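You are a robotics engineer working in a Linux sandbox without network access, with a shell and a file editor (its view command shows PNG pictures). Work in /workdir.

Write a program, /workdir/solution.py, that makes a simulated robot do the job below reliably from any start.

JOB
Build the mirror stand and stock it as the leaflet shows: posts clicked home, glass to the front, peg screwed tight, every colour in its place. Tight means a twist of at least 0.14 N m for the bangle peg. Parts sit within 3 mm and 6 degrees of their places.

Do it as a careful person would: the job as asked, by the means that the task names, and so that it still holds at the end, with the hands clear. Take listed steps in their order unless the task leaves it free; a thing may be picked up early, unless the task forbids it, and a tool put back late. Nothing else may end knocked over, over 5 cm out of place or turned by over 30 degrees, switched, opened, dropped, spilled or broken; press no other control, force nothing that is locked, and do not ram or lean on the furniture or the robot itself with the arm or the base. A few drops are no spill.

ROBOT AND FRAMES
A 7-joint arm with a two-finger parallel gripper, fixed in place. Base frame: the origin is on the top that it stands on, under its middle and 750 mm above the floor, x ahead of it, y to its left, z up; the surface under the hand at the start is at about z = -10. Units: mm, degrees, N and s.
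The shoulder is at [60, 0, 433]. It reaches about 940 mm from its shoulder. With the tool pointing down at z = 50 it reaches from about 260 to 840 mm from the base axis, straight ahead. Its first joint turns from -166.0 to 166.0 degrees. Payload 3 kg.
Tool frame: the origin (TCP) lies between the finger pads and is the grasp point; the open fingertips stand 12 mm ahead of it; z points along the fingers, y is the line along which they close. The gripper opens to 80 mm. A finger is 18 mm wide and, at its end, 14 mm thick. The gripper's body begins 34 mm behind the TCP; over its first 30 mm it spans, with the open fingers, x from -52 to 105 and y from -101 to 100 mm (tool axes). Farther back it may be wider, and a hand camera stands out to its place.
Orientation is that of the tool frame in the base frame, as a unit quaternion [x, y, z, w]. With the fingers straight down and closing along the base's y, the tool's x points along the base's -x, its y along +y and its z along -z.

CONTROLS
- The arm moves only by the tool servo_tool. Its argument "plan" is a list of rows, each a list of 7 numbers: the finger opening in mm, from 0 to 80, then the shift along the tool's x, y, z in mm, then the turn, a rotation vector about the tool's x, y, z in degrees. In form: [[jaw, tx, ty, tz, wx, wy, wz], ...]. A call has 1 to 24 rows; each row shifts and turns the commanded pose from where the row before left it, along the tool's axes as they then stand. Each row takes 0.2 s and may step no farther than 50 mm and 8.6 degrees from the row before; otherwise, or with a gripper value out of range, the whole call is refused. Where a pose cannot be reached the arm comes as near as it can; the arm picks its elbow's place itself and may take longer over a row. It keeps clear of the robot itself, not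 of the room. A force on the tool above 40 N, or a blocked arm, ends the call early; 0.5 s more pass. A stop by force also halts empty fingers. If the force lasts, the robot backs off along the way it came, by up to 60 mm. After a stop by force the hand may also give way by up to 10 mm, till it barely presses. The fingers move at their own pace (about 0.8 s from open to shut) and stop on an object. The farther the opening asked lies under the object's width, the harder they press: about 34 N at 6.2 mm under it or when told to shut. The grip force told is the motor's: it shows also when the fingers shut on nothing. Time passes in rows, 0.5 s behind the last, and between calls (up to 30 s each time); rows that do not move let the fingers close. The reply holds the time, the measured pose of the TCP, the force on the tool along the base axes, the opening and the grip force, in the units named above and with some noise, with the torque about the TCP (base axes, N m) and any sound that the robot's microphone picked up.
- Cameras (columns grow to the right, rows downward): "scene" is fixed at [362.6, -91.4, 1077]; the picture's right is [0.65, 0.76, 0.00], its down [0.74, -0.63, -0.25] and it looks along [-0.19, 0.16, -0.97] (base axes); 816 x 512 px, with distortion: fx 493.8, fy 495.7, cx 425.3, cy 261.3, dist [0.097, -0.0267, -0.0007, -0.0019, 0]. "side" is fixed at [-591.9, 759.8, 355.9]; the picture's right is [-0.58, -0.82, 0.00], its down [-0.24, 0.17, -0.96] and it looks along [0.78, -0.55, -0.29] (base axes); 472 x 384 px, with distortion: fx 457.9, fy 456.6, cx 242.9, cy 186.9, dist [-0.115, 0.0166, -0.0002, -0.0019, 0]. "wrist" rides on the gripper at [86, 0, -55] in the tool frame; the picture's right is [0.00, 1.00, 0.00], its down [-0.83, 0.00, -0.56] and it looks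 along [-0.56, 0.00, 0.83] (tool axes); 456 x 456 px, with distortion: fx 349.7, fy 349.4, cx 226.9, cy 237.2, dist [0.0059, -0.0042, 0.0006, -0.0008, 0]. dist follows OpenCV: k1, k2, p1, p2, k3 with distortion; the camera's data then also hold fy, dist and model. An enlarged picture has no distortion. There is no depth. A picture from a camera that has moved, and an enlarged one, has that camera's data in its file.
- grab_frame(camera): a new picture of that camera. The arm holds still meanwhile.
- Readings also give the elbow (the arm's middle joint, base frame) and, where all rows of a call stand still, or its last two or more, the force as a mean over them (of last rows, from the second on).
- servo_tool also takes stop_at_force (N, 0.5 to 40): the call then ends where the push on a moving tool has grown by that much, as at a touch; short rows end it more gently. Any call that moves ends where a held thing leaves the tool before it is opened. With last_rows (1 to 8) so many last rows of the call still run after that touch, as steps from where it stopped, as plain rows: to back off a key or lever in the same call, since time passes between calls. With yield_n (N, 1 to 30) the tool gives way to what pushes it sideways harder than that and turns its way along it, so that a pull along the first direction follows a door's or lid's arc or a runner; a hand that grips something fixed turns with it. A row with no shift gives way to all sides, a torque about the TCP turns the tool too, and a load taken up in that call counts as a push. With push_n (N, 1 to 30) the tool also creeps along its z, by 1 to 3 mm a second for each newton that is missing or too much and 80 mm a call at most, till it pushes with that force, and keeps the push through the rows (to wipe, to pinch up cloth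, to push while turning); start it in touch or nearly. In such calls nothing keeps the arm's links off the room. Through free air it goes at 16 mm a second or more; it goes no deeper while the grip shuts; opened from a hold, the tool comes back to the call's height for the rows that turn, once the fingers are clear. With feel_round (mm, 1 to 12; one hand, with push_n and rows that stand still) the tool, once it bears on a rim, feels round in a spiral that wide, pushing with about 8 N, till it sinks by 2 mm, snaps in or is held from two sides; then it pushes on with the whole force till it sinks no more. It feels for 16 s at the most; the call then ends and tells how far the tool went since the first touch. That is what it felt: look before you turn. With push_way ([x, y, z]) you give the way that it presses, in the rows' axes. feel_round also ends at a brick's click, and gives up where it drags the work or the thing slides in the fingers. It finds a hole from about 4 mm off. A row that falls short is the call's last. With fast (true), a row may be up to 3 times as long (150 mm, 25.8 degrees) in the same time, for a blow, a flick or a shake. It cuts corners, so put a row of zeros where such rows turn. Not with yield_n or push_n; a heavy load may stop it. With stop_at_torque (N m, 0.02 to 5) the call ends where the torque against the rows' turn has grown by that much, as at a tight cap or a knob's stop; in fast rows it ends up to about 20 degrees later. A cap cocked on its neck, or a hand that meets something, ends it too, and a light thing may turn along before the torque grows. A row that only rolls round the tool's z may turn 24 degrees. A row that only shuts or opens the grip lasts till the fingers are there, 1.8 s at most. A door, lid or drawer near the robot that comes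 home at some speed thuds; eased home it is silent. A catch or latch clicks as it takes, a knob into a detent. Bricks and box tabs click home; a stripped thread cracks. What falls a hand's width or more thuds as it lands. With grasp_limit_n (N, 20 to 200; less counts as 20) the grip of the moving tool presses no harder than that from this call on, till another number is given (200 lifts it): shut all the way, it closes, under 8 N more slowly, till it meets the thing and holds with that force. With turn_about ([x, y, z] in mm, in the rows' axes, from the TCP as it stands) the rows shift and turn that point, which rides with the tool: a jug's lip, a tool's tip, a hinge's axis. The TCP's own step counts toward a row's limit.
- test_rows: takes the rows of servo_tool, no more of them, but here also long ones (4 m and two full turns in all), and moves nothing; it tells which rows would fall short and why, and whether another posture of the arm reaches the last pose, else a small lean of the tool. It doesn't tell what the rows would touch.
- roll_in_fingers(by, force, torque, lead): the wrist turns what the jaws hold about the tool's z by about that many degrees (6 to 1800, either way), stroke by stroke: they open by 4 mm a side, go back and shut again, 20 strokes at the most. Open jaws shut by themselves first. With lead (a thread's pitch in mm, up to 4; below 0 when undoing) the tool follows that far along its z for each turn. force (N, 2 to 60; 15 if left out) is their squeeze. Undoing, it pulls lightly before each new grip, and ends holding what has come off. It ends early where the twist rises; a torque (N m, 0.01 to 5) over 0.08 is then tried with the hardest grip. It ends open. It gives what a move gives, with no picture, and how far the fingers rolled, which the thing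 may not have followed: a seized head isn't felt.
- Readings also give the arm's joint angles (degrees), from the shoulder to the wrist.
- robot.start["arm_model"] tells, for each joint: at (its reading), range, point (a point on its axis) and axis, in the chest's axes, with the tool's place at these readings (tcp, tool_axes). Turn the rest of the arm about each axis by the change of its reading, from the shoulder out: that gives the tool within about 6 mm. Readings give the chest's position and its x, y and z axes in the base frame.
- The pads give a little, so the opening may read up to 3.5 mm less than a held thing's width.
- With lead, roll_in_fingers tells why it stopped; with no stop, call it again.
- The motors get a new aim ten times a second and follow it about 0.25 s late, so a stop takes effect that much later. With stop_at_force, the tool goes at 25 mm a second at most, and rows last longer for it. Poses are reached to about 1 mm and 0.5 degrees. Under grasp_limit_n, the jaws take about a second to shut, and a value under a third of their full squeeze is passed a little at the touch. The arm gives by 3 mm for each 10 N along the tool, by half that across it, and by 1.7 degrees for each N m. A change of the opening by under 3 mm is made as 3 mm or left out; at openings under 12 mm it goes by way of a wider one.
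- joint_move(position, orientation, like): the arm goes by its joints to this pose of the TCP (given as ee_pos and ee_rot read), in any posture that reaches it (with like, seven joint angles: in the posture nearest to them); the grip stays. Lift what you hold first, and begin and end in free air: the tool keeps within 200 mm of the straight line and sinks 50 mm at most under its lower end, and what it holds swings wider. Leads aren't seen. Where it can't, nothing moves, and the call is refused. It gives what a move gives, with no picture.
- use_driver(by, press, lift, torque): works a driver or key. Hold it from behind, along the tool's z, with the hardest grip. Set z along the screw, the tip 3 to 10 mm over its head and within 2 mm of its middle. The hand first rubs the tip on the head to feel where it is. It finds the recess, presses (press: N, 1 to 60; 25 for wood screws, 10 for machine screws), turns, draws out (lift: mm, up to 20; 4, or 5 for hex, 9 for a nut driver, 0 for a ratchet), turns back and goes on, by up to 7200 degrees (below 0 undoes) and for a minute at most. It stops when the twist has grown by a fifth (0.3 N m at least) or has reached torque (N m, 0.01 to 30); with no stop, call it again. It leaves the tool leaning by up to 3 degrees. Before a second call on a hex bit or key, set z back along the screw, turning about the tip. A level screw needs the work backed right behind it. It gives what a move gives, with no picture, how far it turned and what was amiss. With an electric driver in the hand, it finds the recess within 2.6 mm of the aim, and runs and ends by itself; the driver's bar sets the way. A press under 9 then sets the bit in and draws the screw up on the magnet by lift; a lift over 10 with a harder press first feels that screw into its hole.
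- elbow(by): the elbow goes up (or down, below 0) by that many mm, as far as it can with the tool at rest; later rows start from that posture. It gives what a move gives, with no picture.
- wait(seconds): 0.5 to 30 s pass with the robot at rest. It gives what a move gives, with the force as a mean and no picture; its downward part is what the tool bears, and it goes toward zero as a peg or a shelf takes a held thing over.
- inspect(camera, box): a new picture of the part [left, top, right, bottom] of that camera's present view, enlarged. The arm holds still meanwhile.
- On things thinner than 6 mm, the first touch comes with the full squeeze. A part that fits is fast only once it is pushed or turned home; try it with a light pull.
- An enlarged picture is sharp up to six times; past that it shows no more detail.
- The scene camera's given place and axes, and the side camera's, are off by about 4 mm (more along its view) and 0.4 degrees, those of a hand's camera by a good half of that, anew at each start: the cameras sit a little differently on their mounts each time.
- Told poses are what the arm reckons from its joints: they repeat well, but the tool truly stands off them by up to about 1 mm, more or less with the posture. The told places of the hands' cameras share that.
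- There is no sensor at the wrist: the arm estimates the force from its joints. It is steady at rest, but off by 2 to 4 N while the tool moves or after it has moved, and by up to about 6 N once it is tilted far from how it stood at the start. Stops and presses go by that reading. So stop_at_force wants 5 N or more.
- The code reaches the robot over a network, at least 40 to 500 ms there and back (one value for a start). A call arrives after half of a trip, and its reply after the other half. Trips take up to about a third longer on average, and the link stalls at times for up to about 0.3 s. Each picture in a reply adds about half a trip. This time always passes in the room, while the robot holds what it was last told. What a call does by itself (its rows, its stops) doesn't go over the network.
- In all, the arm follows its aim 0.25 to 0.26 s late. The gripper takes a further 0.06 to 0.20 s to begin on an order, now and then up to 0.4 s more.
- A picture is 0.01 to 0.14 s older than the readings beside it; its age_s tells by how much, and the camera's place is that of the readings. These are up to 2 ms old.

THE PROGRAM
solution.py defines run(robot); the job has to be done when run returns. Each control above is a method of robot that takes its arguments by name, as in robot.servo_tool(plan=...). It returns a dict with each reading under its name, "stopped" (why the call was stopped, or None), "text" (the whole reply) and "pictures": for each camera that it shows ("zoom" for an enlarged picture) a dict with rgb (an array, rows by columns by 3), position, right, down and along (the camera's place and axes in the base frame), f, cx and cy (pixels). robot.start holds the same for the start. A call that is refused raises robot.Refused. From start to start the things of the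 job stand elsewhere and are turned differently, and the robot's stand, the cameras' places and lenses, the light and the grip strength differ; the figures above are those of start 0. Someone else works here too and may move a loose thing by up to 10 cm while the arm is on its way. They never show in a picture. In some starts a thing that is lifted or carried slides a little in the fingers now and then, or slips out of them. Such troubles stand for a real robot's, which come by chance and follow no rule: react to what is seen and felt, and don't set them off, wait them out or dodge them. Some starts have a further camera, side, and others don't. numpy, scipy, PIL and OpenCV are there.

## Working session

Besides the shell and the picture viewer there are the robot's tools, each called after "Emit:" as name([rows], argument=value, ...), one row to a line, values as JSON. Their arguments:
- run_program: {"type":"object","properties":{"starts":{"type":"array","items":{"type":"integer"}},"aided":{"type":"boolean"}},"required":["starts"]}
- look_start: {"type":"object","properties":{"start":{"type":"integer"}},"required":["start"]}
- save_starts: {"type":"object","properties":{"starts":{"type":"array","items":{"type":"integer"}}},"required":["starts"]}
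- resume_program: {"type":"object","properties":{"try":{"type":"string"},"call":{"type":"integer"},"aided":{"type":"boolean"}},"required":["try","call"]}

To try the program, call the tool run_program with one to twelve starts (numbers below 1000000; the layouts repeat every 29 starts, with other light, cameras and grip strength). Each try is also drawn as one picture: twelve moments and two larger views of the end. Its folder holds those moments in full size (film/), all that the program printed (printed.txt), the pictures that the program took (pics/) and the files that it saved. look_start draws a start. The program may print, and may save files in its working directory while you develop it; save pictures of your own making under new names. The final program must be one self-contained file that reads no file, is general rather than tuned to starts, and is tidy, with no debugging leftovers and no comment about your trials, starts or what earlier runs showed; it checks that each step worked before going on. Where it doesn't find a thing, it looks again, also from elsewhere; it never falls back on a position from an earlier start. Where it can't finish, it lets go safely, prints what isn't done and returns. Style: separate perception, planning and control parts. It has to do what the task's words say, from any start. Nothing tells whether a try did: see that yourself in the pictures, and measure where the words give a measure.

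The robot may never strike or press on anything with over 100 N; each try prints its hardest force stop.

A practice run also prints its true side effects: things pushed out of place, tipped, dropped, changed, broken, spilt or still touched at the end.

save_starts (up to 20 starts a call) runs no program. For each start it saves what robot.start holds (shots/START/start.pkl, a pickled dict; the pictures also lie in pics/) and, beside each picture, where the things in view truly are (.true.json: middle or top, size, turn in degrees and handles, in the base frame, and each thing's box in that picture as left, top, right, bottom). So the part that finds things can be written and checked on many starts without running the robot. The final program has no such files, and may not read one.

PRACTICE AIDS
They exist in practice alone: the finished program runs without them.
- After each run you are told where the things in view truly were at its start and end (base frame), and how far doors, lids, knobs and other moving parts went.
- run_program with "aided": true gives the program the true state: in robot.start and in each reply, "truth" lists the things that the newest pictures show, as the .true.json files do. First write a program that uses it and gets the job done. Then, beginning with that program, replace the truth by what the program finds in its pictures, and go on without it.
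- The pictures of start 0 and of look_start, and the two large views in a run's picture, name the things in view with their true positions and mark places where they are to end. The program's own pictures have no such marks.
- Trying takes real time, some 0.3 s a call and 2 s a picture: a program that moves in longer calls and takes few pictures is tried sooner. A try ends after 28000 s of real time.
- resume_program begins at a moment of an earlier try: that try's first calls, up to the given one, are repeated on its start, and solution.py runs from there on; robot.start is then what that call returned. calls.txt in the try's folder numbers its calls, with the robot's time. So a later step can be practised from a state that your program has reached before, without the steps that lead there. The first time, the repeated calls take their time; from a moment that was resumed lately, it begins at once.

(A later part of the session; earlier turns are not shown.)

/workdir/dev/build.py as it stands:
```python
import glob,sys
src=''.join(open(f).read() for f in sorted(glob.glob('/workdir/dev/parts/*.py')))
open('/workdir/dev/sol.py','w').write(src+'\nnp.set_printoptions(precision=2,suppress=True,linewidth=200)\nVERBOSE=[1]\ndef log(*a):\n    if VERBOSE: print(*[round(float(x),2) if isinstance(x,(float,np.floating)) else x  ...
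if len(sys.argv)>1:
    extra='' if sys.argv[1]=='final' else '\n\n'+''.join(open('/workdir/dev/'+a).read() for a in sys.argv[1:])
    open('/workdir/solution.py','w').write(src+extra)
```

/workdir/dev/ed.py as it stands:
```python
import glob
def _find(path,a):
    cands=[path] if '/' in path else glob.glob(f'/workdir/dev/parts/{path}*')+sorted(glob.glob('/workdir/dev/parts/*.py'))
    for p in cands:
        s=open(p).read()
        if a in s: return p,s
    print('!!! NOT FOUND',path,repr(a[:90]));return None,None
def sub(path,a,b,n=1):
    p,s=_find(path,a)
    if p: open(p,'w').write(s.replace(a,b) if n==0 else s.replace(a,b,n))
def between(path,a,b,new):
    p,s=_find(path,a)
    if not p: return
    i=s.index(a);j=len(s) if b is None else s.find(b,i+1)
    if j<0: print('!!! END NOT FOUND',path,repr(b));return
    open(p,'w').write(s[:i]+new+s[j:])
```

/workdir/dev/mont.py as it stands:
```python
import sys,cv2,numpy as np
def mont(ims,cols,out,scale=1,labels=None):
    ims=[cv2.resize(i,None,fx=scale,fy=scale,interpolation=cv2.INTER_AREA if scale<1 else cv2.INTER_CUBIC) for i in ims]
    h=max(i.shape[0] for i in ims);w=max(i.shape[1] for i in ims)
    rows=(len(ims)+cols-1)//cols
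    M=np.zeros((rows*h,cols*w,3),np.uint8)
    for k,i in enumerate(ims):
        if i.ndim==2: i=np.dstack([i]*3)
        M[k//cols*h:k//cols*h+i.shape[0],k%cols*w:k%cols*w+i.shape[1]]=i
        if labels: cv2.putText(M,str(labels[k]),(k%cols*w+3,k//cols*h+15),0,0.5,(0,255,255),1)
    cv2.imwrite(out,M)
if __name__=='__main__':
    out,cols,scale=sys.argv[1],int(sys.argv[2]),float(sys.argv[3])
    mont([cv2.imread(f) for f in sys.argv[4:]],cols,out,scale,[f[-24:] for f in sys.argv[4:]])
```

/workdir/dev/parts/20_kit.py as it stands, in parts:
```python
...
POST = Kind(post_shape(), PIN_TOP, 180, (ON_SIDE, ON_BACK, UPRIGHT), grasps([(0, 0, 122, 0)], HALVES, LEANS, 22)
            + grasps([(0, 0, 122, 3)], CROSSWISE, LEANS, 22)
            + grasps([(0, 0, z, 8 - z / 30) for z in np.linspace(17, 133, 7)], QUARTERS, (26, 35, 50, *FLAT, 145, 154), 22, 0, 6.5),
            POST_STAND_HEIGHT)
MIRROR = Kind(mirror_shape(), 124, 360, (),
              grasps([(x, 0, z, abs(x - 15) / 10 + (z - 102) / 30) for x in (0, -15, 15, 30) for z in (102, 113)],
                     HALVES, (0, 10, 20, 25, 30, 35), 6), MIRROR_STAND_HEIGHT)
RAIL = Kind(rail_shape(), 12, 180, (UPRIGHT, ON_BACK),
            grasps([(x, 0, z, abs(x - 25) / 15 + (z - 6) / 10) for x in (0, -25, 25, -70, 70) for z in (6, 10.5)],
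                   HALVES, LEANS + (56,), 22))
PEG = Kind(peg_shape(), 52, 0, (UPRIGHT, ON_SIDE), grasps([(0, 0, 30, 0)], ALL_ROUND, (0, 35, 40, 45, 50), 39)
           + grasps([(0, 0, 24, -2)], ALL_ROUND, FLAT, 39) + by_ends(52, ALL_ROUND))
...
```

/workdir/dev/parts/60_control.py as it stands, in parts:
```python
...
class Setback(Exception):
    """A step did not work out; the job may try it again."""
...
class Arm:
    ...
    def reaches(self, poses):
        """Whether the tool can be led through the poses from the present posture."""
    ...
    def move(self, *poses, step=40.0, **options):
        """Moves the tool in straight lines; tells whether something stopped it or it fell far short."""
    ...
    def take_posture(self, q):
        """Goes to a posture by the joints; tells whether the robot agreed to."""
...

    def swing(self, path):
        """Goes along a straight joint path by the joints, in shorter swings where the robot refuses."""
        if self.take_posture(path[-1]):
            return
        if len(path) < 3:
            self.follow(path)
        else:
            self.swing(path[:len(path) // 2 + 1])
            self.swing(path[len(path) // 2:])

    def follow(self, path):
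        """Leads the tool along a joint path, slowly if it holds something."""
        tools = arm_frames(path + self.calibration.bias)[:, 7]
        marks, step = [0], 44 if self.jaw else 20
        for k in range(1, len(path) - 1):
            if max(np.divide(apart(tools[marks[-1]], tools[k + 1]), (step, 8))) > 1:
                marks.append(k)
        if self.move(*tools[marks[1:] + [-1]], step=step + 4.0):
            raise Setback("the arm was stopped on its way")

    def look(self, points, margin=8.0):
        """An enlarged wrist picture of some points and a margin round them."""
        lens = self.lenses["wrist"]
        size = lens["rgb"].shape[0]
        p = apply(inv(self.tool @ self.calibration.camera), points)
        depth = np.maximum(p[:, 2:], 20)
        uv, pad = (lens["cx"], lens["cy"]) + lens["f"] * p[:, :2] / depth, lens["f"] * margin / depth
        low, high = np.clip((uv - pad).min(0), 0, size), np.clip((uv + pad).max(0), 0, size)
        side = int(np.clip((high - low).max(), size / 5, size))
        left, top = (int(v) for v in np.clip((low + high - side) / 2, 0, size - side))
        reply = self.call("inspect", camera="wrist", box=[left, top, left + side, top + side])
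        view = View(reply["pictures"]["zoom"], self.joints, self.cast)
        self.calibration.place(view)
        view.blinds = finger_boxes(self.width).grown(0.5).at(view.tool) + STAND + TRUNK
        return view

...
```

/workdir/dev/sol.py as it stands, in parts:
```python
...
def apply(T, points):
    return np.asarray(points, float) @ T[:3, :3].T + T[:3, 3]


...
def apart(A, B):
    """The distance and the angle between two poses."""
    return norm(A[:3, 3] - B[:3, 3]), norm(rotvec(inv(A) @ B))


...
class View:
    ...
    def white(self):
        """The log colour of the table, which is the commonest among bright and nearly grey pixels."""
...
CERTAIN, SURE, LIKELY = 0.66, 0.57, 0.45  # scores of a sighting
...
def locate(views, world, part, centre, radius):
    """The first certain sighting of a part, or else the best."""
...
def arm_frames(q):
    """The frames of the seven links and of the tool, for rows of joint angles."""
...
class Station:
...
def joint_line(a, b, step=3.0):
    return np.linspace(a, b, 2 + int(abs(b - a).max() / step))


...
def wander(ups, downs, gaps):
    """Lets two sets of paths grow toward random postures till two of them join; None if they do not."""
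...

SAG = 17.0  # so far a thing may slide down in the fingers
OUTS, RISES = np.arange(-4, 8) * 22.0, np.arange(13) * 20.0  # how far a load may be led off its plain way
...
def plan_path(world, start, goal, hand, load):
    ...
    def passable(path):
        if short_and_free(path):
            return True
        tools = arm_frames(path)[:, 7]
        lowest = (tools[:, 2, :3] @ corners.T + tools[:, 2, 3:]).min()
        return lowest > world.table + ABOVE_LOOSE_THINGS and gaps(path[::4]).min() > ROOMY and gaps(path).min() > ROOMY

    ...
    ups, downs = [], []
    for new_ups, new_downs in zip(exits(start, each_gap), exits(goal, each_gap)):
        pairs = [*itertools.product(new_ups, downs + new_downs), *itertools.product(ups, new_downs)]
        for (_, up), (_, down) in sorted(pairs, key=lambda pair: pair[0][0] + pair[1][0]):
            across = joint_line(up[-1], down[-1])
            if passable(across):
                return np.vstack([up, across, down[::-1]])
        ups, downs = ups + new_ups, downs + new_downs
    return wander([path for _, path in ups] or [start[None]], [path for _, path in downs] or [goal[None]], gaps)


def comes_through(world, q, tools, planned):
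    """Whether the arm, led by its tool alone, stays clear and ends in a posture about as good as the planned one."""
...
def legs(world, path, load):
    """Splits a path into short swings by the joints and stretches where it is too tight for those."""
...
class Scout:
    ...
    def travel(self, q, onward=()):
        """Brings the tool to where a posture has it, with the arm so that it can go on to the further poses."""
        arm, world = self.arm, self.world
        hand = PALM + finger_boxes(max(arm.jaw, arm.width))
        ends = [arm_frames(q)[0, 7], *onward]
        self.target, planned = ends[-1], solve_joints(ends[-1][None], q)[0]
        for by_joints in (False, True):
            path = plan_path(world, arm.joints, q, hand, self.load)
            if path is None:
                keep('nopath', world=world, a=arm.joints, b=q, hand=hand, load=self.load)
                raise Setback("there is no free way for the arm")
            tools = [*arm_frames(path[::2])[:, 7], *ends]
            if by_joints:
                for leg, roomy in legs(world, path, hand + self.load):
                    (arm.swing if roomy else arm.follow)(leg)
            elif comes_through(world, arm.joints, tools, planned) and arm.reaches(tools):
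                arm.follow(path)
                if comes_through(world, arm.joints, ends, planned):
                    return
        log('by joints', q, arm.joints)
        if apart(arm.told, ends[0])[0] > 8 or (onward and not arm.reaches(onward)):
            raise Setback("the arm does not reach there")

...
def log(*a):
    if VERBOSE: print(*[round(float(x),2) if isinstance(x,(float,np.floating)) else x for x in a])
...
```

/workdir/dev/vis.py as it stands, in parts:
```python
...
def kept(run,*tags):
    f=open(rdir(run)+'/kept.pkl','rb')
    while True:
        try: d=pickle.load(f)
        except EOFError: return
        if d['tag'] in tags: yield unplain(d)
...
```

```bash
cd /workdir/dev && python3 - <<'EOF'
from ed import *
between('60','    def swing(self, path)','    def look(self','''    def swing(self, path):
        """Goes along a straight joint path by the joints, in halves where the robot refuses; tells whether it got there."""
        if self.take_posture(path[-1]):
            return True
        if len(path) < 3:
            return self.follow(path)
        return self.swing(path[:len(path) // 2 + 1]) and self.swing(path[len(path) // 2:])

    def follow(self, path):
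        """Leads the tool along a joint path, slowly if it holds something; tells whether it got there."""
        tools = arm_frames(path + self.calibration.bias)[:, 7]
        marks, step = [0], 44 if self.jaw else 20
        for k in range(1, len(path) - 1):
            if max(np.divide(apart(tools[marks[-1]], tools[k + 1]), (step, 8))) > 1:
                marks.append(k)
        short = self.move(*tools[marks[1:] + [-1]], step=step + 4.0)
        if self.reading["stopped"]:
            raise Setback("the arm was stopped on its way")
        return not short

''')
between('62','            if by_joints:\n','        log(\'by joints\'','''            if by_joints:
                for leg, roomy in legs(world, path, hand + self.load):
                    if not (arm.swing if roomy else arm.follow)(leg):
                        break
            elif comes_through(world, arm.joints, tools, planned) and arm.reaches(tools):
                if arm.follow(path) and comes_through(world, arm.joints, ends, planned):
                    return
''')
sub('52','''SAG = 17.0''','''def shortened(path, passable):
    """A path with its longest stretch that can be gone straight made so."""
    marks = np.linspace(0, len(path) - 1, 14).astype(int)
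    for a, b in sorted(itertools.combinations(marks, 2), key=lambda pair: pair[0] - pair[1]):
        line = joint_line(path[a], path[b])
        if passable(line):
            return np.vstack([path[:a], line, path[b + 1:]])
    return path


SAG = 17.0''')
sub('52','''    return wander([path for _, path in ups] or [start[None]], [path for _, path in downs] or [goal[None]], gaps)
''','''    path = wander([path for _, path in ups] or [start[None]], [path for _, path in downs] or [goal[None]], gaps)
    log('wander', path is not None)
    return None if path is None else shortened(path, passable)
''')
EOF
cat parts/54_slide.py
```

```text
TIPTOE, PLAY = 2.5, 6.0  # pushing fingertips stay this high over the floor, and start this far from the thing
SLIDE_LENGTHS = (21, 30, 45, 65, 85, 105, 130, 160)


class Slide:
    """A level shift of the thing at a pose by the fingers; pushed at a point off its middle, it trails and turns."""

    def __init__(self, T, by, at=np.zeros(3), aside=0.0, length=1.0):
        self.T, self.by, self.at = T, by, at
        self.curve = -aside / (aside ** 2 + length ** 2 / 12)
        self.opening = 0.0 if aside or length < 150 else 40.0
        self.station, self.play = None, np.zeros(3)  # where the hand starts, and how far it goes before it pushes

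    def motion(self, share=1.0):
        angle = np.degrees(np.arctan(np.sinh(share * norm(self.by) * self.curve)))
        return pose(*self.at + share * self.by, angle) @ pose(*-self.at)


def tiptoes(point, opening, yaws, way=np.zeros(3)):
    """The tool poses at which the fingertips are as low as a point, and over it or, going along a way, up to it."""
    tools = []
    for grasp in grasps([(0, 0, 0, 0)], yaws, (0, 10, 20, 27, 37, 47), opening):
        corners = finger_boxes(opening).at(grasp.T).corners()
        lowest = corners[:, 2].min()
        corners = corners[corners[:, 2] < lowest + (21 if way.any() else 0.01)]
        lead = corners[corners @ way > (corners @ way).max() - 0.5].mean(0)
        tools.append(shifted(grasp.T, point - (*lead[:2], lowest)))
    return np.array(tools)


def plan_reach(world, tools, opening, by=np.zeros(3), fixed=Boxes()):
    """The best station at one of the tool poses from which the hand can go on past fixed boxes, or None."""
    obstacles, hand = world.obstacles(), PALM + finger_boxes(opening)
    near, fixed = ((boxes + STAND).within(tools[0, :3, 3], 500) for boxes in (obstacles, fixed))
    palm = np.minimum(box_clearance(PALM, tools, near, 15.0), swept_clearance(PALM, tools, by, fixed, 15.0))
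    k = np.flatnonzero(palm > 5)
    k = k[np.minimum(box_clearance(hand, tools[k], near), swept_clearance(hand, tools[k], by, fixed)) > 1.9]
    ways = free_ways(tools[k], hand, Boxes(), near + fixed.at(pose(*-by)))
    k, ways = k[~np.isnan(ways[:, 0])], ways[~np.isnan(ways[:, 0])]
    if not len(k):
        return None
    q, cost = postures_through(tools[k], (ways * BACK, by, by + ways * BACK), obstacles)
    cost += 1.5 * ramp(palm[k], 15, 3) ** 2 + 2 * norm(tools[k, :2, 2]) + [world.mistrust(T) for T in tools[k]]
    best = cost.argmin()
    return Station(None, tools[k[best]], 0.0, opening, ways[best], q[best], cost[best]) if cost[best] < np.inf else None


def plan_press(world, point):
    """The best station at which the shut fingers are just over a point, or None."""
    return plan_reach(world, tiptoes(point + TIPTOE * UP, 0.0, ALL_ROUND), 0.0)


def sort_out(world, T):
    """The boxes that go along when the thing at a pose slides, and those that stay."""
    boxes = world.obstacles()
    with world.supposing(T, pose(0.01)):
        moves = abs(world.obstacles().T - boxes.T).max((1, 2)) > 1e-3
    return boxes[moves], boxes[~moves]


def slides_freely(world, slide):
    moving, fixed = sort_out(world, slide.T)
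    gaps = box_clearance(moving, [raised(slide.motion(t), 2.5) for t in np.linspace(0, 1.1, 9)], fixed + STAND, 3.0)
    return gaps.min() > min(1, gaps[0] - 0.3)


def plan_hand(world, slide):
    """Finds a slide its station: a tray is gripped by an empty stand, all else is pushed.  Tells whether there is one."""
    (moving, fixed), way = sort_out(world, slide.T), unit(slide.by)
    for tray, stands, width, z in ((world.parts_tray, POST_STANDS, 30, 16), (world.stock_tray, BRUSH_STANDS.values(), 22, 24)):
        if slide.T is tray:
            tools = [tray @ pose(*xy) @ g.T for xy in stands for g in grasps([(0, 0, z, 0)], QUARTERS, LEANS, width)]
            slide.station = plan_reach(world, np.array(tools), width + 12.0, slide.by, fixed)
            return slide.station is not None
    for yaws in (HALVES,) if slide.opening else (QUARTERS, ALL_ROUND):
        tools = tiptoes(slide.at - PLAY * way, slide.opening, yaw_of(pose(*way), 3) + np.array(yaws), way)
        slide.station, slide.play = plan_reach(world, tools, slide.opening, slide.by + PLAY * way, fixed), PLAY * way
        if slide.station is not None:
            return True
    return False


def plan_board_slide(world):
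    """How to push the board back a little by the rack's pocket, if it is too near the robot for the hand; else None."""
    board = world.board
    if norm((board[:3, 3] - SHOULDER)[:2]) < 315 and apart(board, world.room)[0] < 5:
        for length, x in ((37, 0), (28, 0), (37, -78), (18, 0)):
            at = apply(board, (x - 5, RACK_POCKET[1] + 18, TIPTOE - POCKET_DEPTH))
            slide = Slide(board, length * board[:3, 1], at, -x, 2 * norm(np.array(BOARD_HALF)))
            if slides_freely(world, slide) and plan_hand(world, slide):
                return slide
    return None


def tray_slides(tray, length):
    return [Slide(tray, length * pose(yaw=a)[:3, 0]) for a in range(0, 360, 20)]


def part_slides(world, part, length):
    """Pushes near the ends of a low part's long sides and, but for brushes, at their middle; it may lever round a corner."""
    corners = part.kind.shape.boxes.at(part.T).corners() - part.middle
    axis = part.T[:3, 2 if part.T[2, 2] < 0.5 else 0]
    for yaw in QUARTERS if np.ptp(corners[:, 2]) < 50 else ():
        way, across = pose(yaw=yaw + yaw_of(pose(*axis), 3))[:3, :2].T
        half = np.ptp(corners @ across) / 2
        for aside in (half - 20, 20 - half) * int(half > 55) + (0,) * (not part.kind.round or part.kind.height < 100):
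            near = corners[corners @ across * aside >= 0.5 * aside ** 2]
            at = part.middle + (near @ way).min() * way + aside * across
            at[2] = world.floor(at[None] - 14 * way)[0] + TIPTOE
            slides = [Slide(part.T, length * way, at, aside, 2 * half * lever) for lever in (1, 0.7, 0.1)]
            yield next((slide for slide in slides if slides_freely(world, slide)), slides[0])


def freeing_slides(world, part, gives, trays):
    """Slides of a part or a tray after which the hand can take the part; short ones come first."""
    def cost_after(slide, share=1.0):
        with world.supposing(slide.T, slide.motion(share)):
            if slide.T is part.T and not world.over_table([part.middle])[0]:
                return np.inf
            (cost, *_), takes = plan_transfer(world, part, part.T, None, gives)
            return min([cost] + [5 * DETOUR + take.cost for take in takes if part.T[2, 2] < 0.5])

    for length in SLIDE_LENGTHS:
        slides = sum((tray_slides(tray, length) for tray in trays), list(part_slides(world, part, length)))
        options = [(cost_after(slide), slide) for slide in slides if slides_freely(world, slide)]
        for cost, slide in sorted(options, key=first):
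            if cost < np.inf and cost_after(slide, max(0.6, 1 - 12 / length)) < np.inf and plan_hand(world, slide):
                yield slide


def plan_freeing(world, part):
    """The next slide that helps the hand to get at a part; a tray may have to make way first.  None if none does."""
    gives = giving_stations(world, part, world.seat(part), part.kind.grasps)
    tray = min(world.parts_tray, world.stock_tray, key=lambda T: apart(T, part.T)[0])
    if not gives or any(T is part.T for T in world.riders(tray)):
        return next(freeing_slides(world, part, gives, [tray]), None) if gives else None
    with world.without([tray]):
        hinders = plan_transfer(world, part, part.T, None, gives)[0][0] < np.inf
        wishes = list(itertools.islice(freeing_slides(world, part, gives, []), 6))
    for slide in freeing_slides(world, part, gives, [tray] * int(hinders)):
        return slide
    for length in SLIDE_LENGTHS:
        for slide in tray_slides(tray, length):
            with world.supposing(tray, slide.motion(1 - 8 / length)):
                helps = any(slides_freely(world, wish) for wish in wishes) and any(freeing_slides(world, part, gives, []))
            if helps and slides_freely(world, slide) and plan_hand(world, slide):
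                return slide
    return None


def plan_aside(world, part, away_from):
    """How to take a part and lay it down well away from a point: (take, give, seat, part), or None."""
    kind = part.kind
    takes = stations(world, part, present_seat(world, part, part.T), kind.grasps, True)
    yaws = (0,) if kind.round and not kind.stand else range(0, 360, 60)
    rests = free_places(world, part, [pose(yaw=a) @ kind.attitudes[0] for a in yaws], part.T) if takes else []
    rests = [rest for rest in rests if norm(apply(rest.T, kind.middle) - away_from) > 190 and rest.T[2, 3] < world.table + 20]
    for rest in rests[:18]:
        cost, take, give = cheapest_pair(takes, stations(world, part, rest, related(kind, takes), False))
        if cost < 3 * DETOUR:
            return take, give, rest, part
    return None


def plan_clearing(world, part, helps):
    """A move that takes a loose neighbour of a part out of the way, if that helps; else None."""
    points = part.kind.shape.boxes.at(part.T).corners()
    gaps = {other: other.kind.shape.boxes.at(other.T).distance(points).min()
            for other in world.parts.values() if other is not part and not other.placed and other.kind.attitudes}
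    near = [other for other in sorted(gaps, key=gaps.get) if gaps[other] < 125]
    with world.without([other.T for other in near]):
        if not near or not helps():
            return None
    for other in near[::-1]:
        with world.without([kept.T for kept in near if kept is not other]):
            if helps():
                near.remove(other)
    return next(filter(None, (plan_aside(world, other, part.middle) for other in near)), None)


def plan_step(world, parts):
    """What to do next for a step's open parts: a move (take, give, seat, part), a slide, or None.

    The first part that is easy to move goes first, else the least hard; if none can be moved, room is made.
    """
    plans = []
    for part in parts:
        plans.append((*plan_move(world, part), part))
        if plans[-1][0] < DETOUR + 1:
            break
    cost, *move = min(plans, key=first)
    ways = (lambda part: plan_clearing(world, part, lambda: plan_move(world, part)[0] < np.inf),
            lambda part: plan_freeing(world, part),
            lambda part: plan_clearing(world, part, lambda: plan_freeing(world, part)))
    return move if cost < np.inf else next(filter(None, (way(part) for way in ways for part in parts)), None)
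```

```bash
cd /workdir/dev && python3 build.py dev.py && cat > g1.py <<'EOF'
import sys,time
from vis import *
d=next(kept(sys.argv[1],'survey'));W=d['world'];views=d['views']
cast=np.median([v.white[1:] for v in views[:6]],0)
for part in W.parts.values():
    part.last_place = (W.parts_tray if part.kind in (POST, MIRROR, RAIL, PEG) else W.stock_tray)[:3, 3]
    t=time.time();s,T=locate(views,W,part,part.last_place,330)
    if s>SURE: part.T=T
    print(part.name,round(s,2),None if T is None else (apply(T,part.kind.middle),T[:3,2]),round(time.time()-t))
EOF
OMP_NUM_THREADS=1 python3 g1.py 46.101 | tail -4
```

```text
yellow nail polish 0.67 (array([758.27, 313.91,  28.98]), array([-0., -0.,  1.])) 0
bangle 0.66 (array([744.  , 434.99,   4.24]), array([-0.,  0.,  1.])) 2
black powder brush 0.61 (array([594.33, 435.18,  57.01]), array([-0., -0.,  1.])) 16
white blusher brush 0.7 (array([658.92, 450.33,  57.29]), array([ 0.01, -0.02,  1.  ])) 0
```

Emit:
run_program(starts=[101,118,119,125,126,127,128,137,139,140,142,143], aided=true)

```text
start 101: the program ran to its end; ended at 1574 s after 846 calls; force stops 0; side effects: none; picture: runs/047_start101/film.png
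truly, at the start (base frame, mm): mirror middle [-1.0, 417.0, 58.0], turned 3.0 degrees; top rail middle [7.0, 233.0, 10.0], turned 3.0 degrees; bangle middle [744.0, 435.0, 4.0], turned -3.0 degrees; lipstick rack middle [639.0, 264.0, 10.0], turned -3.0 degrees; brush holder middle [618.0, 155.0, 13.0], turned -159.0 degrees; red lipstick middle [756.0, 365.0, 32.0], turned 100.0 degrees; pink lipstick middle [583.0, 329.0, 32.0], turned -3.0 degrees; orange lipstick middle [700.0, 344.0, 32.0], turned 111.0 degrees; purple lipstick middle [628.0, 327.0, 32.0], turned -3.0 degrees; teal nail polish middle [601.0, 388.0, 29.0], turned -3.0 degrees; yellow nail polish middle [759.0, 314.0, 29.0], turned 37.0 degrees; black powder brush middle [594.0, 436.0, 58.0], turned -142.0 degrees; white blusher brush middle [660.0, 450.0, 58.0], turned -3.0 degrees; grooved post middle [-56.0, 315.0, 70.0], turned 3.0 degrees; grooved post middle [4.0, 317.0, 70.0], turned 3.0 degrees; bangle peg middle [74.0, 321.0, 22.0], turned -177.0 degrees
truly, at the end (base frame, mm): mirror middle [349.0, 412.0, 74.0], turned 2.0 degrees; top rail middle [349.0, 411.0, 143.0], turned -178.0 degrees; bangle middle [744.0, 435.0, 4.0], turned -3.0 degrees; lipstick rack middle [320.0, 321.0, 14.0], turned 2.0 degrees; brush holder middle [217.0, 331.0, 23.0], turned -178.0 degrees; red lipstick middle [271.0, 319.0, 40.0], turned 2.0 degrees; pink lipstick middle [303.0, 320.0, 40.0], turned 2.0 degrees; orange lipstick middle [336.0, 321.0, 40.0], turned 91.0 degrees; purple lipstick middle [369.0, 323.0, 40.0], turned 1.0 degrees; teal nail polish middle [601.0, 388.0, 29.0], turned -3.0 degrees; yellow nail polish middle [413.0, 358.0, 33.0], turned 67.0 degrees; black powder brush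 middle [594.0, 435.0, 58.0], turned -142.0 degrees; white blusher brush middle [660.0, 450.0, 58.0], turned -3.0 degrees; grooved post middle [262.0, 409.0, 74.0], turned 1.0 degrees; grooved post middle [438.0, 414.0, 74.0], turned 2.0 degrees; bangle peg middle [477.0, 336.0, 38.0], turned 153.0 degrees
                                                                                                                                                                                                                                                                                                                                                                                                                                                                                                                                                                                                                                                                                                                                                                                                                                                                                                                                                                                                                                                                                                                                                                                                                                                                                                                                                                                                                                                                                                                                                                                                                                                                                                                                                                                                                                                                                                                                                                                                                                                                                                                                                                            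                                                                                                                                                                                                                                                                                                                                                     
open: ['teal nail polish', 'bangle', 'black powder brush'] 1561 s

start 118: the program ran to its end; ended at 1351 s after 787 calls; force stops 0; side effects: none; picture: runs/047_start118/film.png
truly, at the start (base frame, mm): mirror middle [367.0, 296.0, 60.0], turned -100.0 degrees; top rail middle [184.0, 327.0, 12.0], turned -100.0 degrees; bangle middle [370.0, -423.0, 6.0], turned -91.0 degrees; lipstick rack middle [195.0, -325.0, 12.0], turned -91.0 degrees; brush holder middle [215.0, -435.0, 20.0], turned -91.0 degrees; red lipstick middle [256.0, -356.0, 34.0], turned -91.0 degrees; pink lipstick middle [258.0, -266.0, 34.0], turned -91.0 degrees; orange lipstick middle [293.0, -435.0, 34.0], turned 150.0 degrees; purple lipstick middle [244.0, -310.0, 34.0], turned -169.0 degrees; teal nail polish middle [327.0, -273.0, 31.0], turned -41.0 degrees; yellow nail polish middle [316.0, -342.0, 31.0], turned -91.0 degrees; black powder brush middle [408.0, -245.0, 9.0], turned 75.0 degrees; white blusher brush middle [382.0, -338.0, 59.0], turned -91.0 degrees; grooved post middle [278.0, 372.0, 72.0], turned -100.0 degrees; grooved post middle [268.0, 313.0, 72.0], turned -100.0 degrees; bangle peg middle [250.0, 259.0, 18.0], turned -66.0 degrees
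truly, at the end (base frame, mm): mirror middle [395.0, -20.0, 76.0], turned -91.0 degrees; top rail middle [395.0, -21.0, 145.0], turned 89.0 degrees; bangle middle [315.0, -146.0, 22.0], turned 103.0 degrees; lipstick rack middle [305.0, 12.0, 16.0], turned 89.0 degrees; brush holder middle [320.0, 114.0, 24.0], turned 89.0 degrees; red lipstick middle [306.0, 61.0, 42.0], turned -1.0 degrees; pink lipstick middle [306.0, 28.0, 42.0], turned 179.0 degrees; orange lipstick middle [305.0, -5.0, 42.0], turned 179.0 degrees; purple lipstick middle [304.0, -38.0, 42.0], turned 89.0 degrees; teal nail polish middle [292.0, -81.0, 35.0], turned 34.0 degrees; yellow nail polish middle [339.0, -83.0, 35.0], turned -138.0 degrees; black powder brush middle [340.0, 114.0, 67.0], turned -150.0 degrees; white blusher brush middle [300.0, 114.0, 67.0], turned 107.0 degrees; grooved post middle [394.0, -109.0, 76.0], turned -90.0 degrees; grooved post middle [396.0, 67.0, 76.0], turned -90.0 degrees; bangle peg middle [314.0, -145.0, 40.0], turned 84.0 degrees
                                                                                                                                                                                                                                                                                                                                                                                                                                                                                                                                                                                                                                                                                                                                                                                                                                                                                                                                                                                                                                                                                                                                                                                                                                                                                                                                                                                      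                                                                                                                                                                                                                                                                                                                                                                                                                                                                                                                                                                                                                                                                                                                                                                                                                                                                                                                                                                                                                                                                                                                                                                                             
open: [] 1332 s

start 119: the program ran to its end; ended at 1070 s after 617 calls; force stops 0; side effects: none; picture: runs/047_start119/film.png
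truly, at the start (base frame, mm): mirror middle [49.0, 493.0, 59.0], turned -42.0 degrees; top rail middle [-74.0, 355.0, 11.0], turned -42.0 degrees; bangle middle [549.0, 5.0, 5.0], turned -144.0 degrees; lipstick rack middle [363.0, -59.0, 11.0], turned 135.0 degrees; brush holder middle [289.0, -138.0, 14.0], turned 67.0 degrees; red lipstick middle [450.0, -47.0, 33.0], turned 58.0 degrees; pink lipstick middle [368.0, 13.0, 33.0], turned -46.0 degrees; orange lipstick middle [498.0, -49.0, 33.0], turned -46.0 degrees; purple lipstick middle [441.0, 4.0, 33.0], turned 94.0 degrees; teal nail polish middle [422.0, 44.0, 30.0], turned -46.0 degrees; yellow nail polish middle [521.0, -85.0, 30.0], turned 46.0 degrees; black powder brush middle [469.0, 89.0, 59.0], turned -46.0 degrees; white blusher brush middle [507.0, 49.0, 59.0], turned -46.0 degrees; grooved post middle [-62.0, 458.0, 72.0], turned -42.0 degrees; grooved post middle [-17.0, 418.0, 72.0], turned -42.0 degrees; bangle peg middle [35.0, 372.0, 23.0], turned 138.0 degrees
truly, at the end (base frame, mm): mirror middle [314.0, 274.0, 75.0], turned -46.0 degrees; top rail middle [315.0, 273.0, 145.0], turned 134.0 degrees; bangle middle [344.0, 128.0, 21.0], turned 154.0 degrees; lipstick rack middle [228.0, 234.0, 15.0], turned 134.0 degrees; brush holder middle [167.0, 318.0, 24.0], turned 134.0 degrees; red lipstick middle [194.0, 270.0, 41.0], turned 44.0 degrees; pink lipstick middle [217.0, 246.0, 41.0], turned -46.0 degrees; orange lipstick middle [239.0, 222.0, 41.0], turned -135.0 degrees; purple lipstick middle [262.0, 198.0, 41.0], turned 44.0 degrees; teal nail polish middle [283.0, 158.0, 34.0], turned 28.0 degrees; yellow nail polish middle [318.0, 191.0, 34.0], turned -46.0 degrees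; black powder brush middle [181.0, 332.0, 67.0], turned 102.0 degrees; white blusher brush middle [153.0, 304.0, 67.0], turned 89.0 degrees; grooved post middle [376.0, 210.0, 76.0], turned -46.0 degrees; grooved post middle [254.0, 337.0, 76.0], turned -46.0 degrees; bangle peg middle [343.0, 128.0, 40.0], turned 110.0 degrees
                                                                                                                                                                                                                                                                                                                                                                                                                                                                                                                                                                                                                                                                                                                                                                                                                                                                                                                                                                                                                                                                                                                                                                                                                                                                                                                                                                                                                                                                                                                                                                                                                                                                                                                                                                                                                                                                                                                                                                                                                                                                                                                                                     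                                                                                                                                                                                                                                                                                                                                                                                                                              
open: [] 1091 s

start 125: the program ran to its end; ended at 821 s after 618 calls; force stops 0; side effects: none; picture: runs/047_start125/film.png
truly, at the start (base frame, mm): mirror middle [844.0, -273.0, 61.0], turned -169.0 degrees; top rail middle [808.0, -91.0, 13.0], turned -169.0 degrees; bangle middle [151.0, -354.0, 7.0], turned -173.0 degrees; lipstick rack middle [281.0, -43.0, 7.0], turned -45.0 degrees; brush holder middle [118.0, -202.0, 22.0], turned -173.0 degrees; red lipstick middle [202.0, -233.0, 35.0], turned -173.0 degrees; pink lipstick middle [291.0, -222.0, 35.0], turned -173.0 degrees; orange lipstick middle [163.0, -287.0, 35.0], turned -173.0 degrees; purple lipstick middle [239.0, -205.0, 35.0], turned 50.0 degrees; teal nail polish middle [283.0, -284.0, 32.0], turned -173.0 degrees; yellow nail polish middle [214.0, -315.0, 32.0], turned 33.0 degrees; black powder brush middle [106.0, -303.0, 10.0], turned 74.0 degrees; white blusher brush middle [236.0, -354.0, 61.0], turned -173.0 degrees; grooved post middle [883.0, -163.0, 73.0], turned -169.0 degrees; grooved post middle [825.0, -174.0, 73.0], turned -169.0 degrees; bangle peg middle [756.0, -188.0, 25.0], turned 11.0 degrees
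truly, at the end (base frame, mm): mirror middle [526.0, -305.0, 77.0], turned -174.0 degrees; top rail middle [527.0, -305.0, 146.0], turned -174.0 degrees; bangle middle [151.0, -354.0, 7.0], turned -173.0 degrees; lipstick rack middle [549.0, -211.0, 17.0], turned 6.0 degrees; brush holder middle [652.0, -213.0, 26.0], turned -174.0 degrees; red lipstick middle [495.0, -392.0, 3.0], turned -16.0 degrees; pink lipstick middle [565.0, -210.0, 43.0], turned 96.0 degrees; orange lipstick middle [532.0, -213.0, 43.0], turned -84.0 degrees; purple lipstick middle [500.0, -217.0, 43.0], turned -174.0 degrees; teal nail polish middle [283.0, -284.0, 32.0], turned -173.0 degrees; yellow nail polish middle [214.0, -315.0, 32.0], turned 33.0 degrees; black powder brush middle [106.0, -303.0, 10.0], turned 74.0 degrees; white blusher brush middle [236.0, -354.0, 61.0], turned -173.0 degrees; grooved post middle [614.0, -295.0, 77.0], turned -174.0 degrees; grooved post middle [439.0, -314.0, 77.0], turned -174.0 degrees; bangle peg middle [393.0, -239.0, 43.0], turned 21.0 degrees
                                                                                                                                                                                                                                                                                                                                                                                                                                                                                                                                                                                                                                                                                                                                                                                                                                                                                                                                                                                                                                                                                                                                                                                                                                                                                                                                                              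                                                                                                                                                                                                                                                                                                                                                                                                                                                                                                                                                                                                                                                                                                                                                                                                                                                                                                                                                                                                                                                                                                                                                              
open: ['red lipstick', 'teal nail polish', 'yellow nail polish'] 957 s

start 126: the program ran to its end; ended at 1313 s after 664 calls; force stops 0; side effects: none; picture: runs/047_start126/film.png
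truly, at the start (base frame, mm): mirror middle [23.0, 469.0, 60.0], turned -42.0 degrees; top rail middle [-100.0, 331.0, 12.0], turned -42.0 degrees; bangle middle [570.0, -28.0, 6.0], turned -44.0 degrees; lipstick rack middle [262.0, -117.0, 6.0], turned 131.0 degrees; brush holder middle [357.0, -216.0, 15.0], turned 72.0 degrees; red lipstick middle [538.0, -90.0, 34.0], turned -57.0 degrees; pink lipstick middle [472.0, -126.0, 34.0], turned 23.0 degrees; orange lipstick middle [510.0, -61.0, 34.0], turned -44.0 degrees; purple lipstick middle [483.0, -36.0, 34.0], turned -75.0 degrees; teal nail polish middle [491.0, 96.0, 31.0], turned -174.0 degrees; yellow nail polish middle [434.0, 19.0, 31.0], turned 49.0 degrees; black powder brush middle [613.0, 97.0, 4.0], turned -111.0 degrees; white blusher brush middle [515.0, 38.0, 60.0], turned -44.0 degrees; grooved post middle [-88.0, 434.0, 72.0], turned -42.0 degrees; grooved post middle [-44.0, 394.0, 72.0], turned -42.0 degrees; bangle peg middle [9.0, 348.0, 24.0], turned 138.0 degrees
truly, at the end (base frame, mm): mirror middle [308.0, 249.0, 76.0], turned -44.0 degrees; top rail middle [309.0, 248.0, 145.0], turned 136.0 degrees; bangle middle [342.0, 102.0, 22.0], turned 62.0 degrees; lipstick rack middle [222.0, 205.0, 16.0], turned 136.0 degrees; brush holder middle [158.0, 287.0, 25.0], turned -44.0 degrees; red lipstick middle [187.0, 240.0, 42.0], turned 46.0 degrees; pink lipstick middle [211.0, 217.0, 42.0], turned 45.0 degrees; orange lipstick middle [234.0, 194.0, 42.0], turned -134.0 degrees; purple lipstick middle [258.0, 170.0, 42.0], turned -44.0 degrees; teal nail polish middle [281.0, 131.0, 35.0], turned 113.0 degrees; yellow nail polish middle [315.0, 165.0, 35.0], turned 37.0 degrees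; black powder brush middle [172.0, 302.0, 68.0], turned 50.0 degrees; white blusher brush middle [144.0, 274.0, 68.0], turned 105.0 degrees; grooved post middle [372.0, 187.0, 76.0], turned -44.0 degrees; grooved post middle [245.0, 309.0, 76.0], turned -44.0 degrees; bangle peg middle [342.0, 104.0, 40.0], turned 125.0 degrees
                                                                                                                                                                                                                                                                                                                                                                                                                                                                                                                                                                                                                                                                                                                                                                                                                                                                                                                                                                                                                                                                                                                                                                                                                                                                                                                                                                                                                                                                                                                                                                                                                                                                                                                                                                                                                                                                                                                                                                                                                                                                                                                                                     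                                                                                                                                                                                                                                                                                                                                                                                                                              
open: [] 1297 s

start 127: the program ran to its end; ended at 1262 s after 718 calls; force stops 0; side effects: none; picture: runs/047_start127/film.png
truly, at the start (base frame, mm): mirror middle [-14.0, 588.0, 67.0], turned -28.0 degrees; top rail middle [-102.0, 425.0, 19.0], turned -28.0 degrees; bangle middle [503.0, 44.0, 13.0], turned -47.0 degrees; lipstick rack middle [309.0, -8.0, 19.0], turned -47.0 degrees; brush holder middle [400.0, -73.0, 27.0], turned -47.0 degrees; red lipstick middle [385.0, -5.0, 41.0], turned 157.0 degrees; pink lipstick middle [313.0, 78.0, 41.0], turned -47.0 degrees; orange lipstick middle [442.0, 14.0, 41.0], turned -47.0 degrees; purple lipstick middle [344.0, 45.0, 41.0], turned -47.0 degrees; teal nail polish middle [385.0, 146.0, 38.0], turned 125.0 degrees; yellow nail polish middle [421.0, 54.0, 38.0], turned 176.0 degrees; black powder brush middle [530.0, 237.0, 10.0], turned 48.0 degrees; white blusher brush middle [452.0, 113.0, 66.0], turned -47.0 degrees; grooved post middle [-115.0, 529.0, 79.0], turned -28.0 degrees; grooved post middle [-62.0, 500.0, 79.0], turned -28.0 degrees; bangle peg middle [0.0, 467.0, 31.0], turned 152.0 degrees
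truly, at the end (base frame, mm): mirror middle [263.0, 339.0, 83.0], turned -47.0 degrees; top rail middle [263.0, 339.0, 152.0], turned 133.0 degrees; bangle middle [289.0, 193.0, 29.0], turned 161.0 degrees; lipstick rack middle [175.0, 300.0, 23.0], turned 133.0 degrees; brush holder middle [115.0, 385.0, 31.0], turned 133.0 degrees; red lipstick middle [141.0, 336.0, 49.0], turned 133.0 degrees; pink lipstick middle [164.0, 312.0, 49.0], turned 43.0 degrees; orange lipstick middle [186.0, 287.0, 49.0], turned 43.0 degrees; purple lipstick middle [208.0, 264.0, 49.0], turned -47.0 degrees; teal nail polish middle [230.0, 223.0, 42.0], turned 41.0 degrees; yellow nail polish middle [265.0, 255.0, 42.0], turned 129.0 degrees; black powder brush middle [129.0, 399.0, 74.0], turned 77.0 degrees; white blusher brush middle [100.0, 372.0, 74.0], turned 43.0 degrees; grooved post middle [203.0, 403.0, 83.0], turned -47.0 degrees; grooved post middle [323.0, 274.0, 83.0], turned -47.0 degrees; bangle peg middle [290.0, 192.0, 47.0], turned -26.0 degrees
                                                                                                                                                                                                                                                                                                                                                                                                                                                                                                                                                                                                                                                                                                                                                                                                                                                                                                                                                                                                                                                                                                                                                                                                                                                                                                                                                                                    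                                                                                                                                                                                                                                                                                                                                                                                                                                                                                                                                                                                                                                                                                                                                                                                                                                                                                                                                                                                                                                                                                                                                                                                               
open: [] 1200 s

start 128: the program ran to its end; ended at 1219 s after 697 calls; force stops 0; side effects: none; picture: runs/047_start128/film.png
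truly, at the start (base frame, mm): mirror middle [550.0, 66.0, 67.0], turned -125.0 degrees; top rail middle [398.0, 172.0, 19.0], turned -125.0 degrees; bangle middle [89.0, -472.0, 13.0], turned 56.0 degrees; lipstick rack middle [-1.0, -297.0, 19.0], turned -130.0 degrees; brush holder middle [-55.0, -396.0, 27.0], turned -130.0 degrees; red lipstick middle [27.0, -360.0, 41.0], turned -130.0 degrees; pink lipstick middle [85.0, -291.0, 41.0], turned -130.0 degrees; orange lipstick middle [114.0, -544.0, 35.0], turned 43.0 degrees; purple lipstick middle [56.0, -326.0, 41.0], turned -130.0 degrees; teal nail polish middle [-3.0, -456.0, 38.0], turned -138.0 degrees; yellow nail polish middle [58.0, -391.0, 38.0], turned 53.0 degrees; black powder brush middle [213.0, -451.0, 10.0], turned -23.0 degrees; white blusher brush middle [136.0, -425.0, 66.0], turned -130.0 degrees; grooved post middle [502.0, 173.0, 79.0], turned -125.0 degrees; grooved post middle [468.0, 123.0, 79.0], turned -125.0 degrees; bangle peg middle [405.0, 61.0, 25.0], turned -57.0 degrees
truly, at the end (base frame, mm): mirror middle [338.0, -210.0, 83.0], turned -131.0 degrees; top rail middle [338.0, -210.0, 152.0], turned -131.0 degrees; bangle middle [196.0, -254.0, 29.0], turned 1.0 degrees; lipstick rack middle [290.0, -128.0, 23.0], turned -130.0 degrees; brush holder middle [366.0, -58.0, 31.0], turned 50.0 degrees; red lipstick middle [322.0, -90.0, 49.0], turned -41.0 degrees; pink lipstick middle [301.0, -115.0, 49.0], turned -42.0 degrees; orange lipstick middle [279.0, -140.0, 49.0], turned 49.0 degrees; purple lipstick middle [258.0, -166.0, 49.0], turned 139.0 degrees; teal nail polish middle [220.0, -191.0, 42.0], turned -177.0 degrees; yellow nail polish middle [256.0, -222.0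, 42.0], turned 25.0 degrees; black powder brush middle [382.0, -71.0, 74.0], turned -82.0 degrees; white blusher brush middle [351.0, -45.0, 74.0], turned -100.0 degrees; grooved post middle [281.0, -277.0, 83.0], turned 49.0 degrees; grooved post middle [395.0, -143.0, 83.0], turned -131.0 degrees; bangle peg middle [196.0, -254.0, 47.0], turned 113.0 degrees
                                                                                                                                                                                                                                                                                                                                                                                                                                                                                                                                                                                                                                                                                                                                                                                                                                                                                                                                                                                                                                                                                                                                                                                                                                                                                                                                                                                                                                                                                                                                                                                                                                                                                                                                                                                                                                                                                                                                                                                                                                                                                                                    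                                                                                                                                                                                                                                                                                                                                                                                                                                                               
open: [] 1178 s

start 137: the program ran to its end; ended at 987 s after 616 calls; force stops 0; side effects: none; picture: runs/047_start137/film.png
truly, at the start (base frame, mm): mirror middle [349.0, 288.0, 62.0], turned -64.0 degrees; top rail middle [183.0, 207.0, 14.0], turned -64.0 degrees; bangle middle [437.0, -482.0, 8.0], turned -25.0 degrees; lipstick rack middle [233.0, -444.0, 14.0], turned -79.0 degrees; brush holder middle [87.0, -392.0, 17.0], turned 8.0 degrees; red lipstick middle [310.0, -462.0, 36.0], turned -85.0 degrees; pink lipstick middle [314.0, -505.0, 36.0], turned -6.0 degrees; orange lipstick middle [365.0, -489.0, 36.0], turned 167.0 degrees; purple lipstick middle [291.0, -418.0, 36.0], turned -79.0 degrees; teal nail polish middle [344.0, -377.0, 33.0], turned -79.0 degrees; yellow nail polish middle [355.0, -436.0, 33.0], turned -79.0 degrees; black powder brush middle [408.0, -366.0, 62.0], turned -79.0 degrees; white blusher brush middle [418.0, -420.0, 62.0], turned -79.0 degrees; grooved post middle [233.0, 298.0, 74.0], turned -64.0 degrees; grooved post middle [260.0, 244.0, 74.0], turned -64.0 degrees; bangle peg middle [291.0, 181.0, 26.0], turned 116.0 degrees
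truly, at the end (base frame, mm): mirror middle [417.0, -98.0, 78.0], turned -87.0 degrees; top rail middle [416.0, -99.0, 147.0], turned 93.0 degrees; bangle middle [343.0, -228.0, 24.0], turned 82.0 degrees; lipstick rack middle [325.0, -71.0, 18.0], turned -87.0 degrees; brush holder middle [334.0, 33.0, 27.0], turned 93.0 degrees; red lipstick middle [323.0, -22.0, 44.0], turned 3.0 degrees; pink lipstick middle [324.0, -55.0, 44.0], turned 93.0 degrees; orange lipstick middle [326.0, -88.0, 44.0], turned 93.0 degrees; purple lipstick middle [327.0, -120.0, 44.0], turned -86.0 degrees; teal nail polish middle [317.0, -165.0, 37.0], turned -17.0 degrees; yellow nail polish middle [365.0, -163.0, 37.0], turned -140.0 degrees; black powder brush middle [354.0, 34.0, 70.0], turned -28.0 degrees; white blusher brush middle [314.0, 32.0, 70.0], turned 47.0 degrees; grooved post middle [413.0, -11.0, 78.0], turned -87.0 degrees; grooved post middle [421.0, -187.0, 78.0], turned 93.0 degrees; bangle peg middle [343.0, -228.0, 42.0], turned -28.0 degrees
                                                                                                                                                                                                                                                                                                                                                                                                                                                                                                                                                                                                                                                                                                                                                                                                                                                                                                                                                                                                                                                                                                                                                                                                                                                                                                                                                                                    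                                                                                                                                                                                                                                                                                                                                                                                                                                                                                                                                                                                                                                                                                                                                                                                                                                                                                                                                                                                                                                                                                                                                                                                               
open: [] 1032 s

start 139: the program ran to its end; ended at 1752 s after 986 calls; force stops 1, the hardest at 40 N; side effects: none; picture: runs/047_start139/film.png
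truly, at the start (base frame, mm): mirror middle [372.0, 245.0, 66.0], turned -96.0 degrees; top rail middle [188.0, 263.0, 18.0], turned -96.0 degrees; bangle middle [432.0, -487.0, 12.0], turned -89.0 degrees; lipstick rack middle [253.0, -395.0, 18.0], turned -89.0 degrees; brush holder middle [277.0, -505.0, 26.0], turned -89.0 degrees; red lipstick middle [314.0, -450.0, 40.0], turned -57.0 degrees; pink lipstick middle [314.0, -334.0, 40.0], turned -89.0 degrees; orange lipstick middle [357.0, -493.0, 40.0], turned 170.0 degrees; purple lipstick middle [315.0, -379.0, 40.0], turned -89.0 degrees; teal nail polish middle [375.0, -348.0, 37.0], turned -89.0 degrees; yellow nail polish middle [375.0, -408.0, 37.0], turned -89.0 degrees; black powder brush middle [440.0, -347.0, 65.0], turned -89.0 degrees; white blusher brush middle [440.0, -402.0, 65.0], turned -89.0 degrees; grooved post middle [279.0, 315.0, 78.0], turned -96.0 degrees; grooved post middle [273.0, 255.0, 78.0], turned -96.0 degrees; bangle peg middle [266.0, 185.0, 30.0], turned 84.0 degrees
truly, at the end (base frame, mm): mirror middle [432.0, -80.0, 82.0], turned -86.0 degrees; top rail middle [432.0, -81.0, 151.0], turned 94.0 degrees; bangle middle [361.0, -211.0, 28.0], turned 20.0 degrees; lipstick rack middle [340.0, -55.0, 22.0], turned -86.0 degrees; brush holder middle [346.0, 48.0, 30.0], turned 94.0 degrees; red lipstick middle [336.0, -7.0, 48.0], turned 4.0 degrees; pink lipstick middle [339.0, -39.0, 48.0], turned -86.0 degrees; orange lipstick middle [341.0, -72.0, 48.0], turned -86.0 degrees; purple lipstick middle [343.0, -105.0, 48.0], turned -86.0 degrees; teal nail polish middle [334.0, -149.0, 41.0], turned -9.0 degrees; yellow nail polish middle [382.0, -146.0, 41.0],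 turned -133.0 degrees; black powder brush middle [367.0, 50.0, 73.0], turned -10.0 degrees; white blusher brush middle [338.0, 88.0, 42.0], turned 66.0 degrees; grooved post middle [426.0, 7.0, 82.0], turned -86.0 degrees; grooved post middle [439.0, -168.0, 82.0], turned -86.0 degrees; bangle peg middle [361.0, -211.0, 46.0], turned -165.0 degrees
                                                                                                                                                                                                                                                                                                                                                                                                                                                                                                                                                                                                                                                                                                                                                                                                                                                                                                                                                                                                                                                                                                                                                                                                                                                                                                                                                                                                                                                                                                                                                                                                                                                                                                                                                                                                                                                                                                                                                                                                                                                                                                                                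                                                                                                                                                                                                                                                                                                                                                                                                                              
open: ['white blusher brush'] 1812 s

start 140: the program ran to its end; ended at 1038 s after 604 calls; force stops 0; side effects: none; picture: runs/047_start140/film.png
truly, at the start (base frame, mm): mirror middle [98.0, 457.0, 64.0], turned -53.0 degrees; top rail middle [-51.0, 347.0, 16.0], turned -53.0 degrees; bangle middle [570.0, -67.0, 10.0], turned 76.0 degrees; lipstick rack middle [366.0, -99.0, 16.0], turned -50.0 degrees; brush holder middle [254.0, -84.0, 18.0], turned -146.0 degrees; red lipstick middle [486.0, -99.0, 38.0], turned 52.0 degrees; pink lipstick middle [419.0, 26.0, 38.0], turned 31.0 degrees; orange lipstick middle [363.0, -29.0, 38.0], turned -123.0 degrees; purple lipstick middle [404.0, -48.0, 38.0], turned -50.0 degrees; teal nail polish middle [492.0, -147.0, 35.0], turned -58.0 degrees; yellow nail polish middle [469.0, -33.0, 35.0], turned -50.0 degrees; black powder brush middle [487.0, 113.0, 19.0], turned -32.0 degrees; white blusher brush middle [516.0, 12.0, 63.0], turned -50.0 degrees; grooved post middle [-18.0, 446.0, 76.0], turned -53.0 degrees; grooved post middle [18.0, 397.0, 76.0], turned -53.0 degrees; bangle peg middle [59.0, 341.0, 28.0], turned 127.0 degrees
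truly, at the end (base frame, mm): mirror middle [333.0, 251.0, 80.0], turned -50.0 degrees; top rail middle [334.0, 251.0, 149.0], turned 130.0 degrees; bangle middle [352.0, 105.0, 26.0], turned 69.0 degrees; lipstick rack middle [244.0, 218.0, 20.0], turned -50.0 degrees; brush holder middle [188.0, 306.0, 28.0], turned -50.0 degrees; red lipstick middle [212.0, 256.0, 46.0], turned 130.0 degrees; pink lipstick middle [233.0, 231.0, 46.0], turned 40.0 degrees; orange lipstick middle [254.0, 205.0, 46.0], turned -50.0 degrees; purple lipstick middle [275.0, 180.0, 46.0], turned -50.0 degrees; teal nail polish middle [294.0, 138.0, 39.0], turned -33.0 degrees; yellow nail polish middle [331.0, 168.0, 39.0], turned -39.0 degrees; black powder brush middle [204.0, 319.0, 71.0], turned 10.0 degrees; white blusher brush middle [173.0, 294.0, 71.0], turned 54.0 degrees; grooved post middle [278.0, 319.0, 80.0], turned -50.0 degrees; grooved post middle [390.0, 183.0, 80.0], turned -51.0 degrees; bangle peg middle [352.0, 104.0, 44.0], turned 127.0 degrees
                                                                                                                                                                                                                                                                                                                                                                                                                                                                                                                                                                                                                                                                                                                                                                                                                                                                                                                                                                                                                                                                                                                                                                                                                                                                                                                                                                                   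                                                                                                                                                                                                                                                                                                                                                                                                                                                                                                                                                                                                                                                                                                                                                                                                                                                                                                                                                                                                                                                                                                                                                                                                
open: [] 1078 s

start 142: the program ran to its end; ended at 1385 s after 762 calls; force stops 0; side effects: none; picture: runs/047_start142/film.png
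truly, at the start (base frame, mm): mirror middle [355.0, 356.0, 62.0], turned -79.0 degrees; top rail middle [173.0, 320.0, 14.0], turned -79.0 degrees; bangle middle [429.0, -377.0, 8.0], turned -85.0 degrees; lipstick rack middle [245.0, -298.0, 14.0], turned -85.0 degrees; brush holder middle [73.0, -212.0, 16.0], turned 152.0 degrees; red lipstick middle [316.0, -336.0, 36.0], turned 174.0 degrees; pink lipstick middle [450.0, -244.0, 36.0], turned -161.0 degrees; orange lipstick middle [211.0, -449.0, 30.0], turned -68.0 degrees; purple lipstick middle [284.0, -232.0, 36.0], turned 115.0 degrees; teal nail polish middle [400.0, -228.0, 33.0], turned 177.0 degrees; yellow nail polish middle [367.0, -302.0, 33.0], turned -85.0 degrees; black powder brush middle [331.0, -383.0, 12.0], turned 52.0 degrees; white blusher brush middle [432.0, -292.0, 61.0], turned -85.0 degrees; grooved post middle [245.0, 395.0, 74.0], turned -79.0 degrees; grooved post middle [257.0, 337.0, 74.0], turned -79.0 degrees; bangle peg middle [264.0, 282.0, 20.0], turned 66.0 degrees
truly, at the end (base frame, mm): mirror middle [424.0, 2.0, 78.0], turned -85.0 degrees; top rail middle [424.0, 2.0, 147.0], turned 95.0 degrees; bangle middle [354.0, -128.0, 24.0], turned -81.0 degrees; lipstick rack middle [331.0, 27.0, 18.0], turned -85.0 degrees; brush holder middle [336.0, 130.0, 26.0], turned 95.0 degrees; red lipstick middle [327.0, 76.0, 44.0], turned -85.0 degrees; pink lipstick middle [329.0, 43.0, 44.0], turned -175.0 degrees; orange lipstick middle [332.0, 10.0, 44.0], turned -85.0 degrees; purple lipstick middle [335.0, -22.0, 44.0], turned 95.0 degrees; teal nail polish middle [327.0, -67.0, 37.0], turned -118.0 degrees; yellow nail polish middle [374.0, -64.0, 37.0], turned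 -127.0 degrees; black powder brush middle [356.0, 132.0, 69.0], turned 174.0 degrees; white blusher brush middle [316.0, 129.0, 69.0], turned -100.0 degrees; grooved post middle [431.0, -85.0, 78.0], turned -85.0 degrees; grooved post middle [416.0, 90.0, 78.0], turned -85.0 degrees; bangle peg middle [354.0, -129.0, 42.0], turned 52.0 degrees
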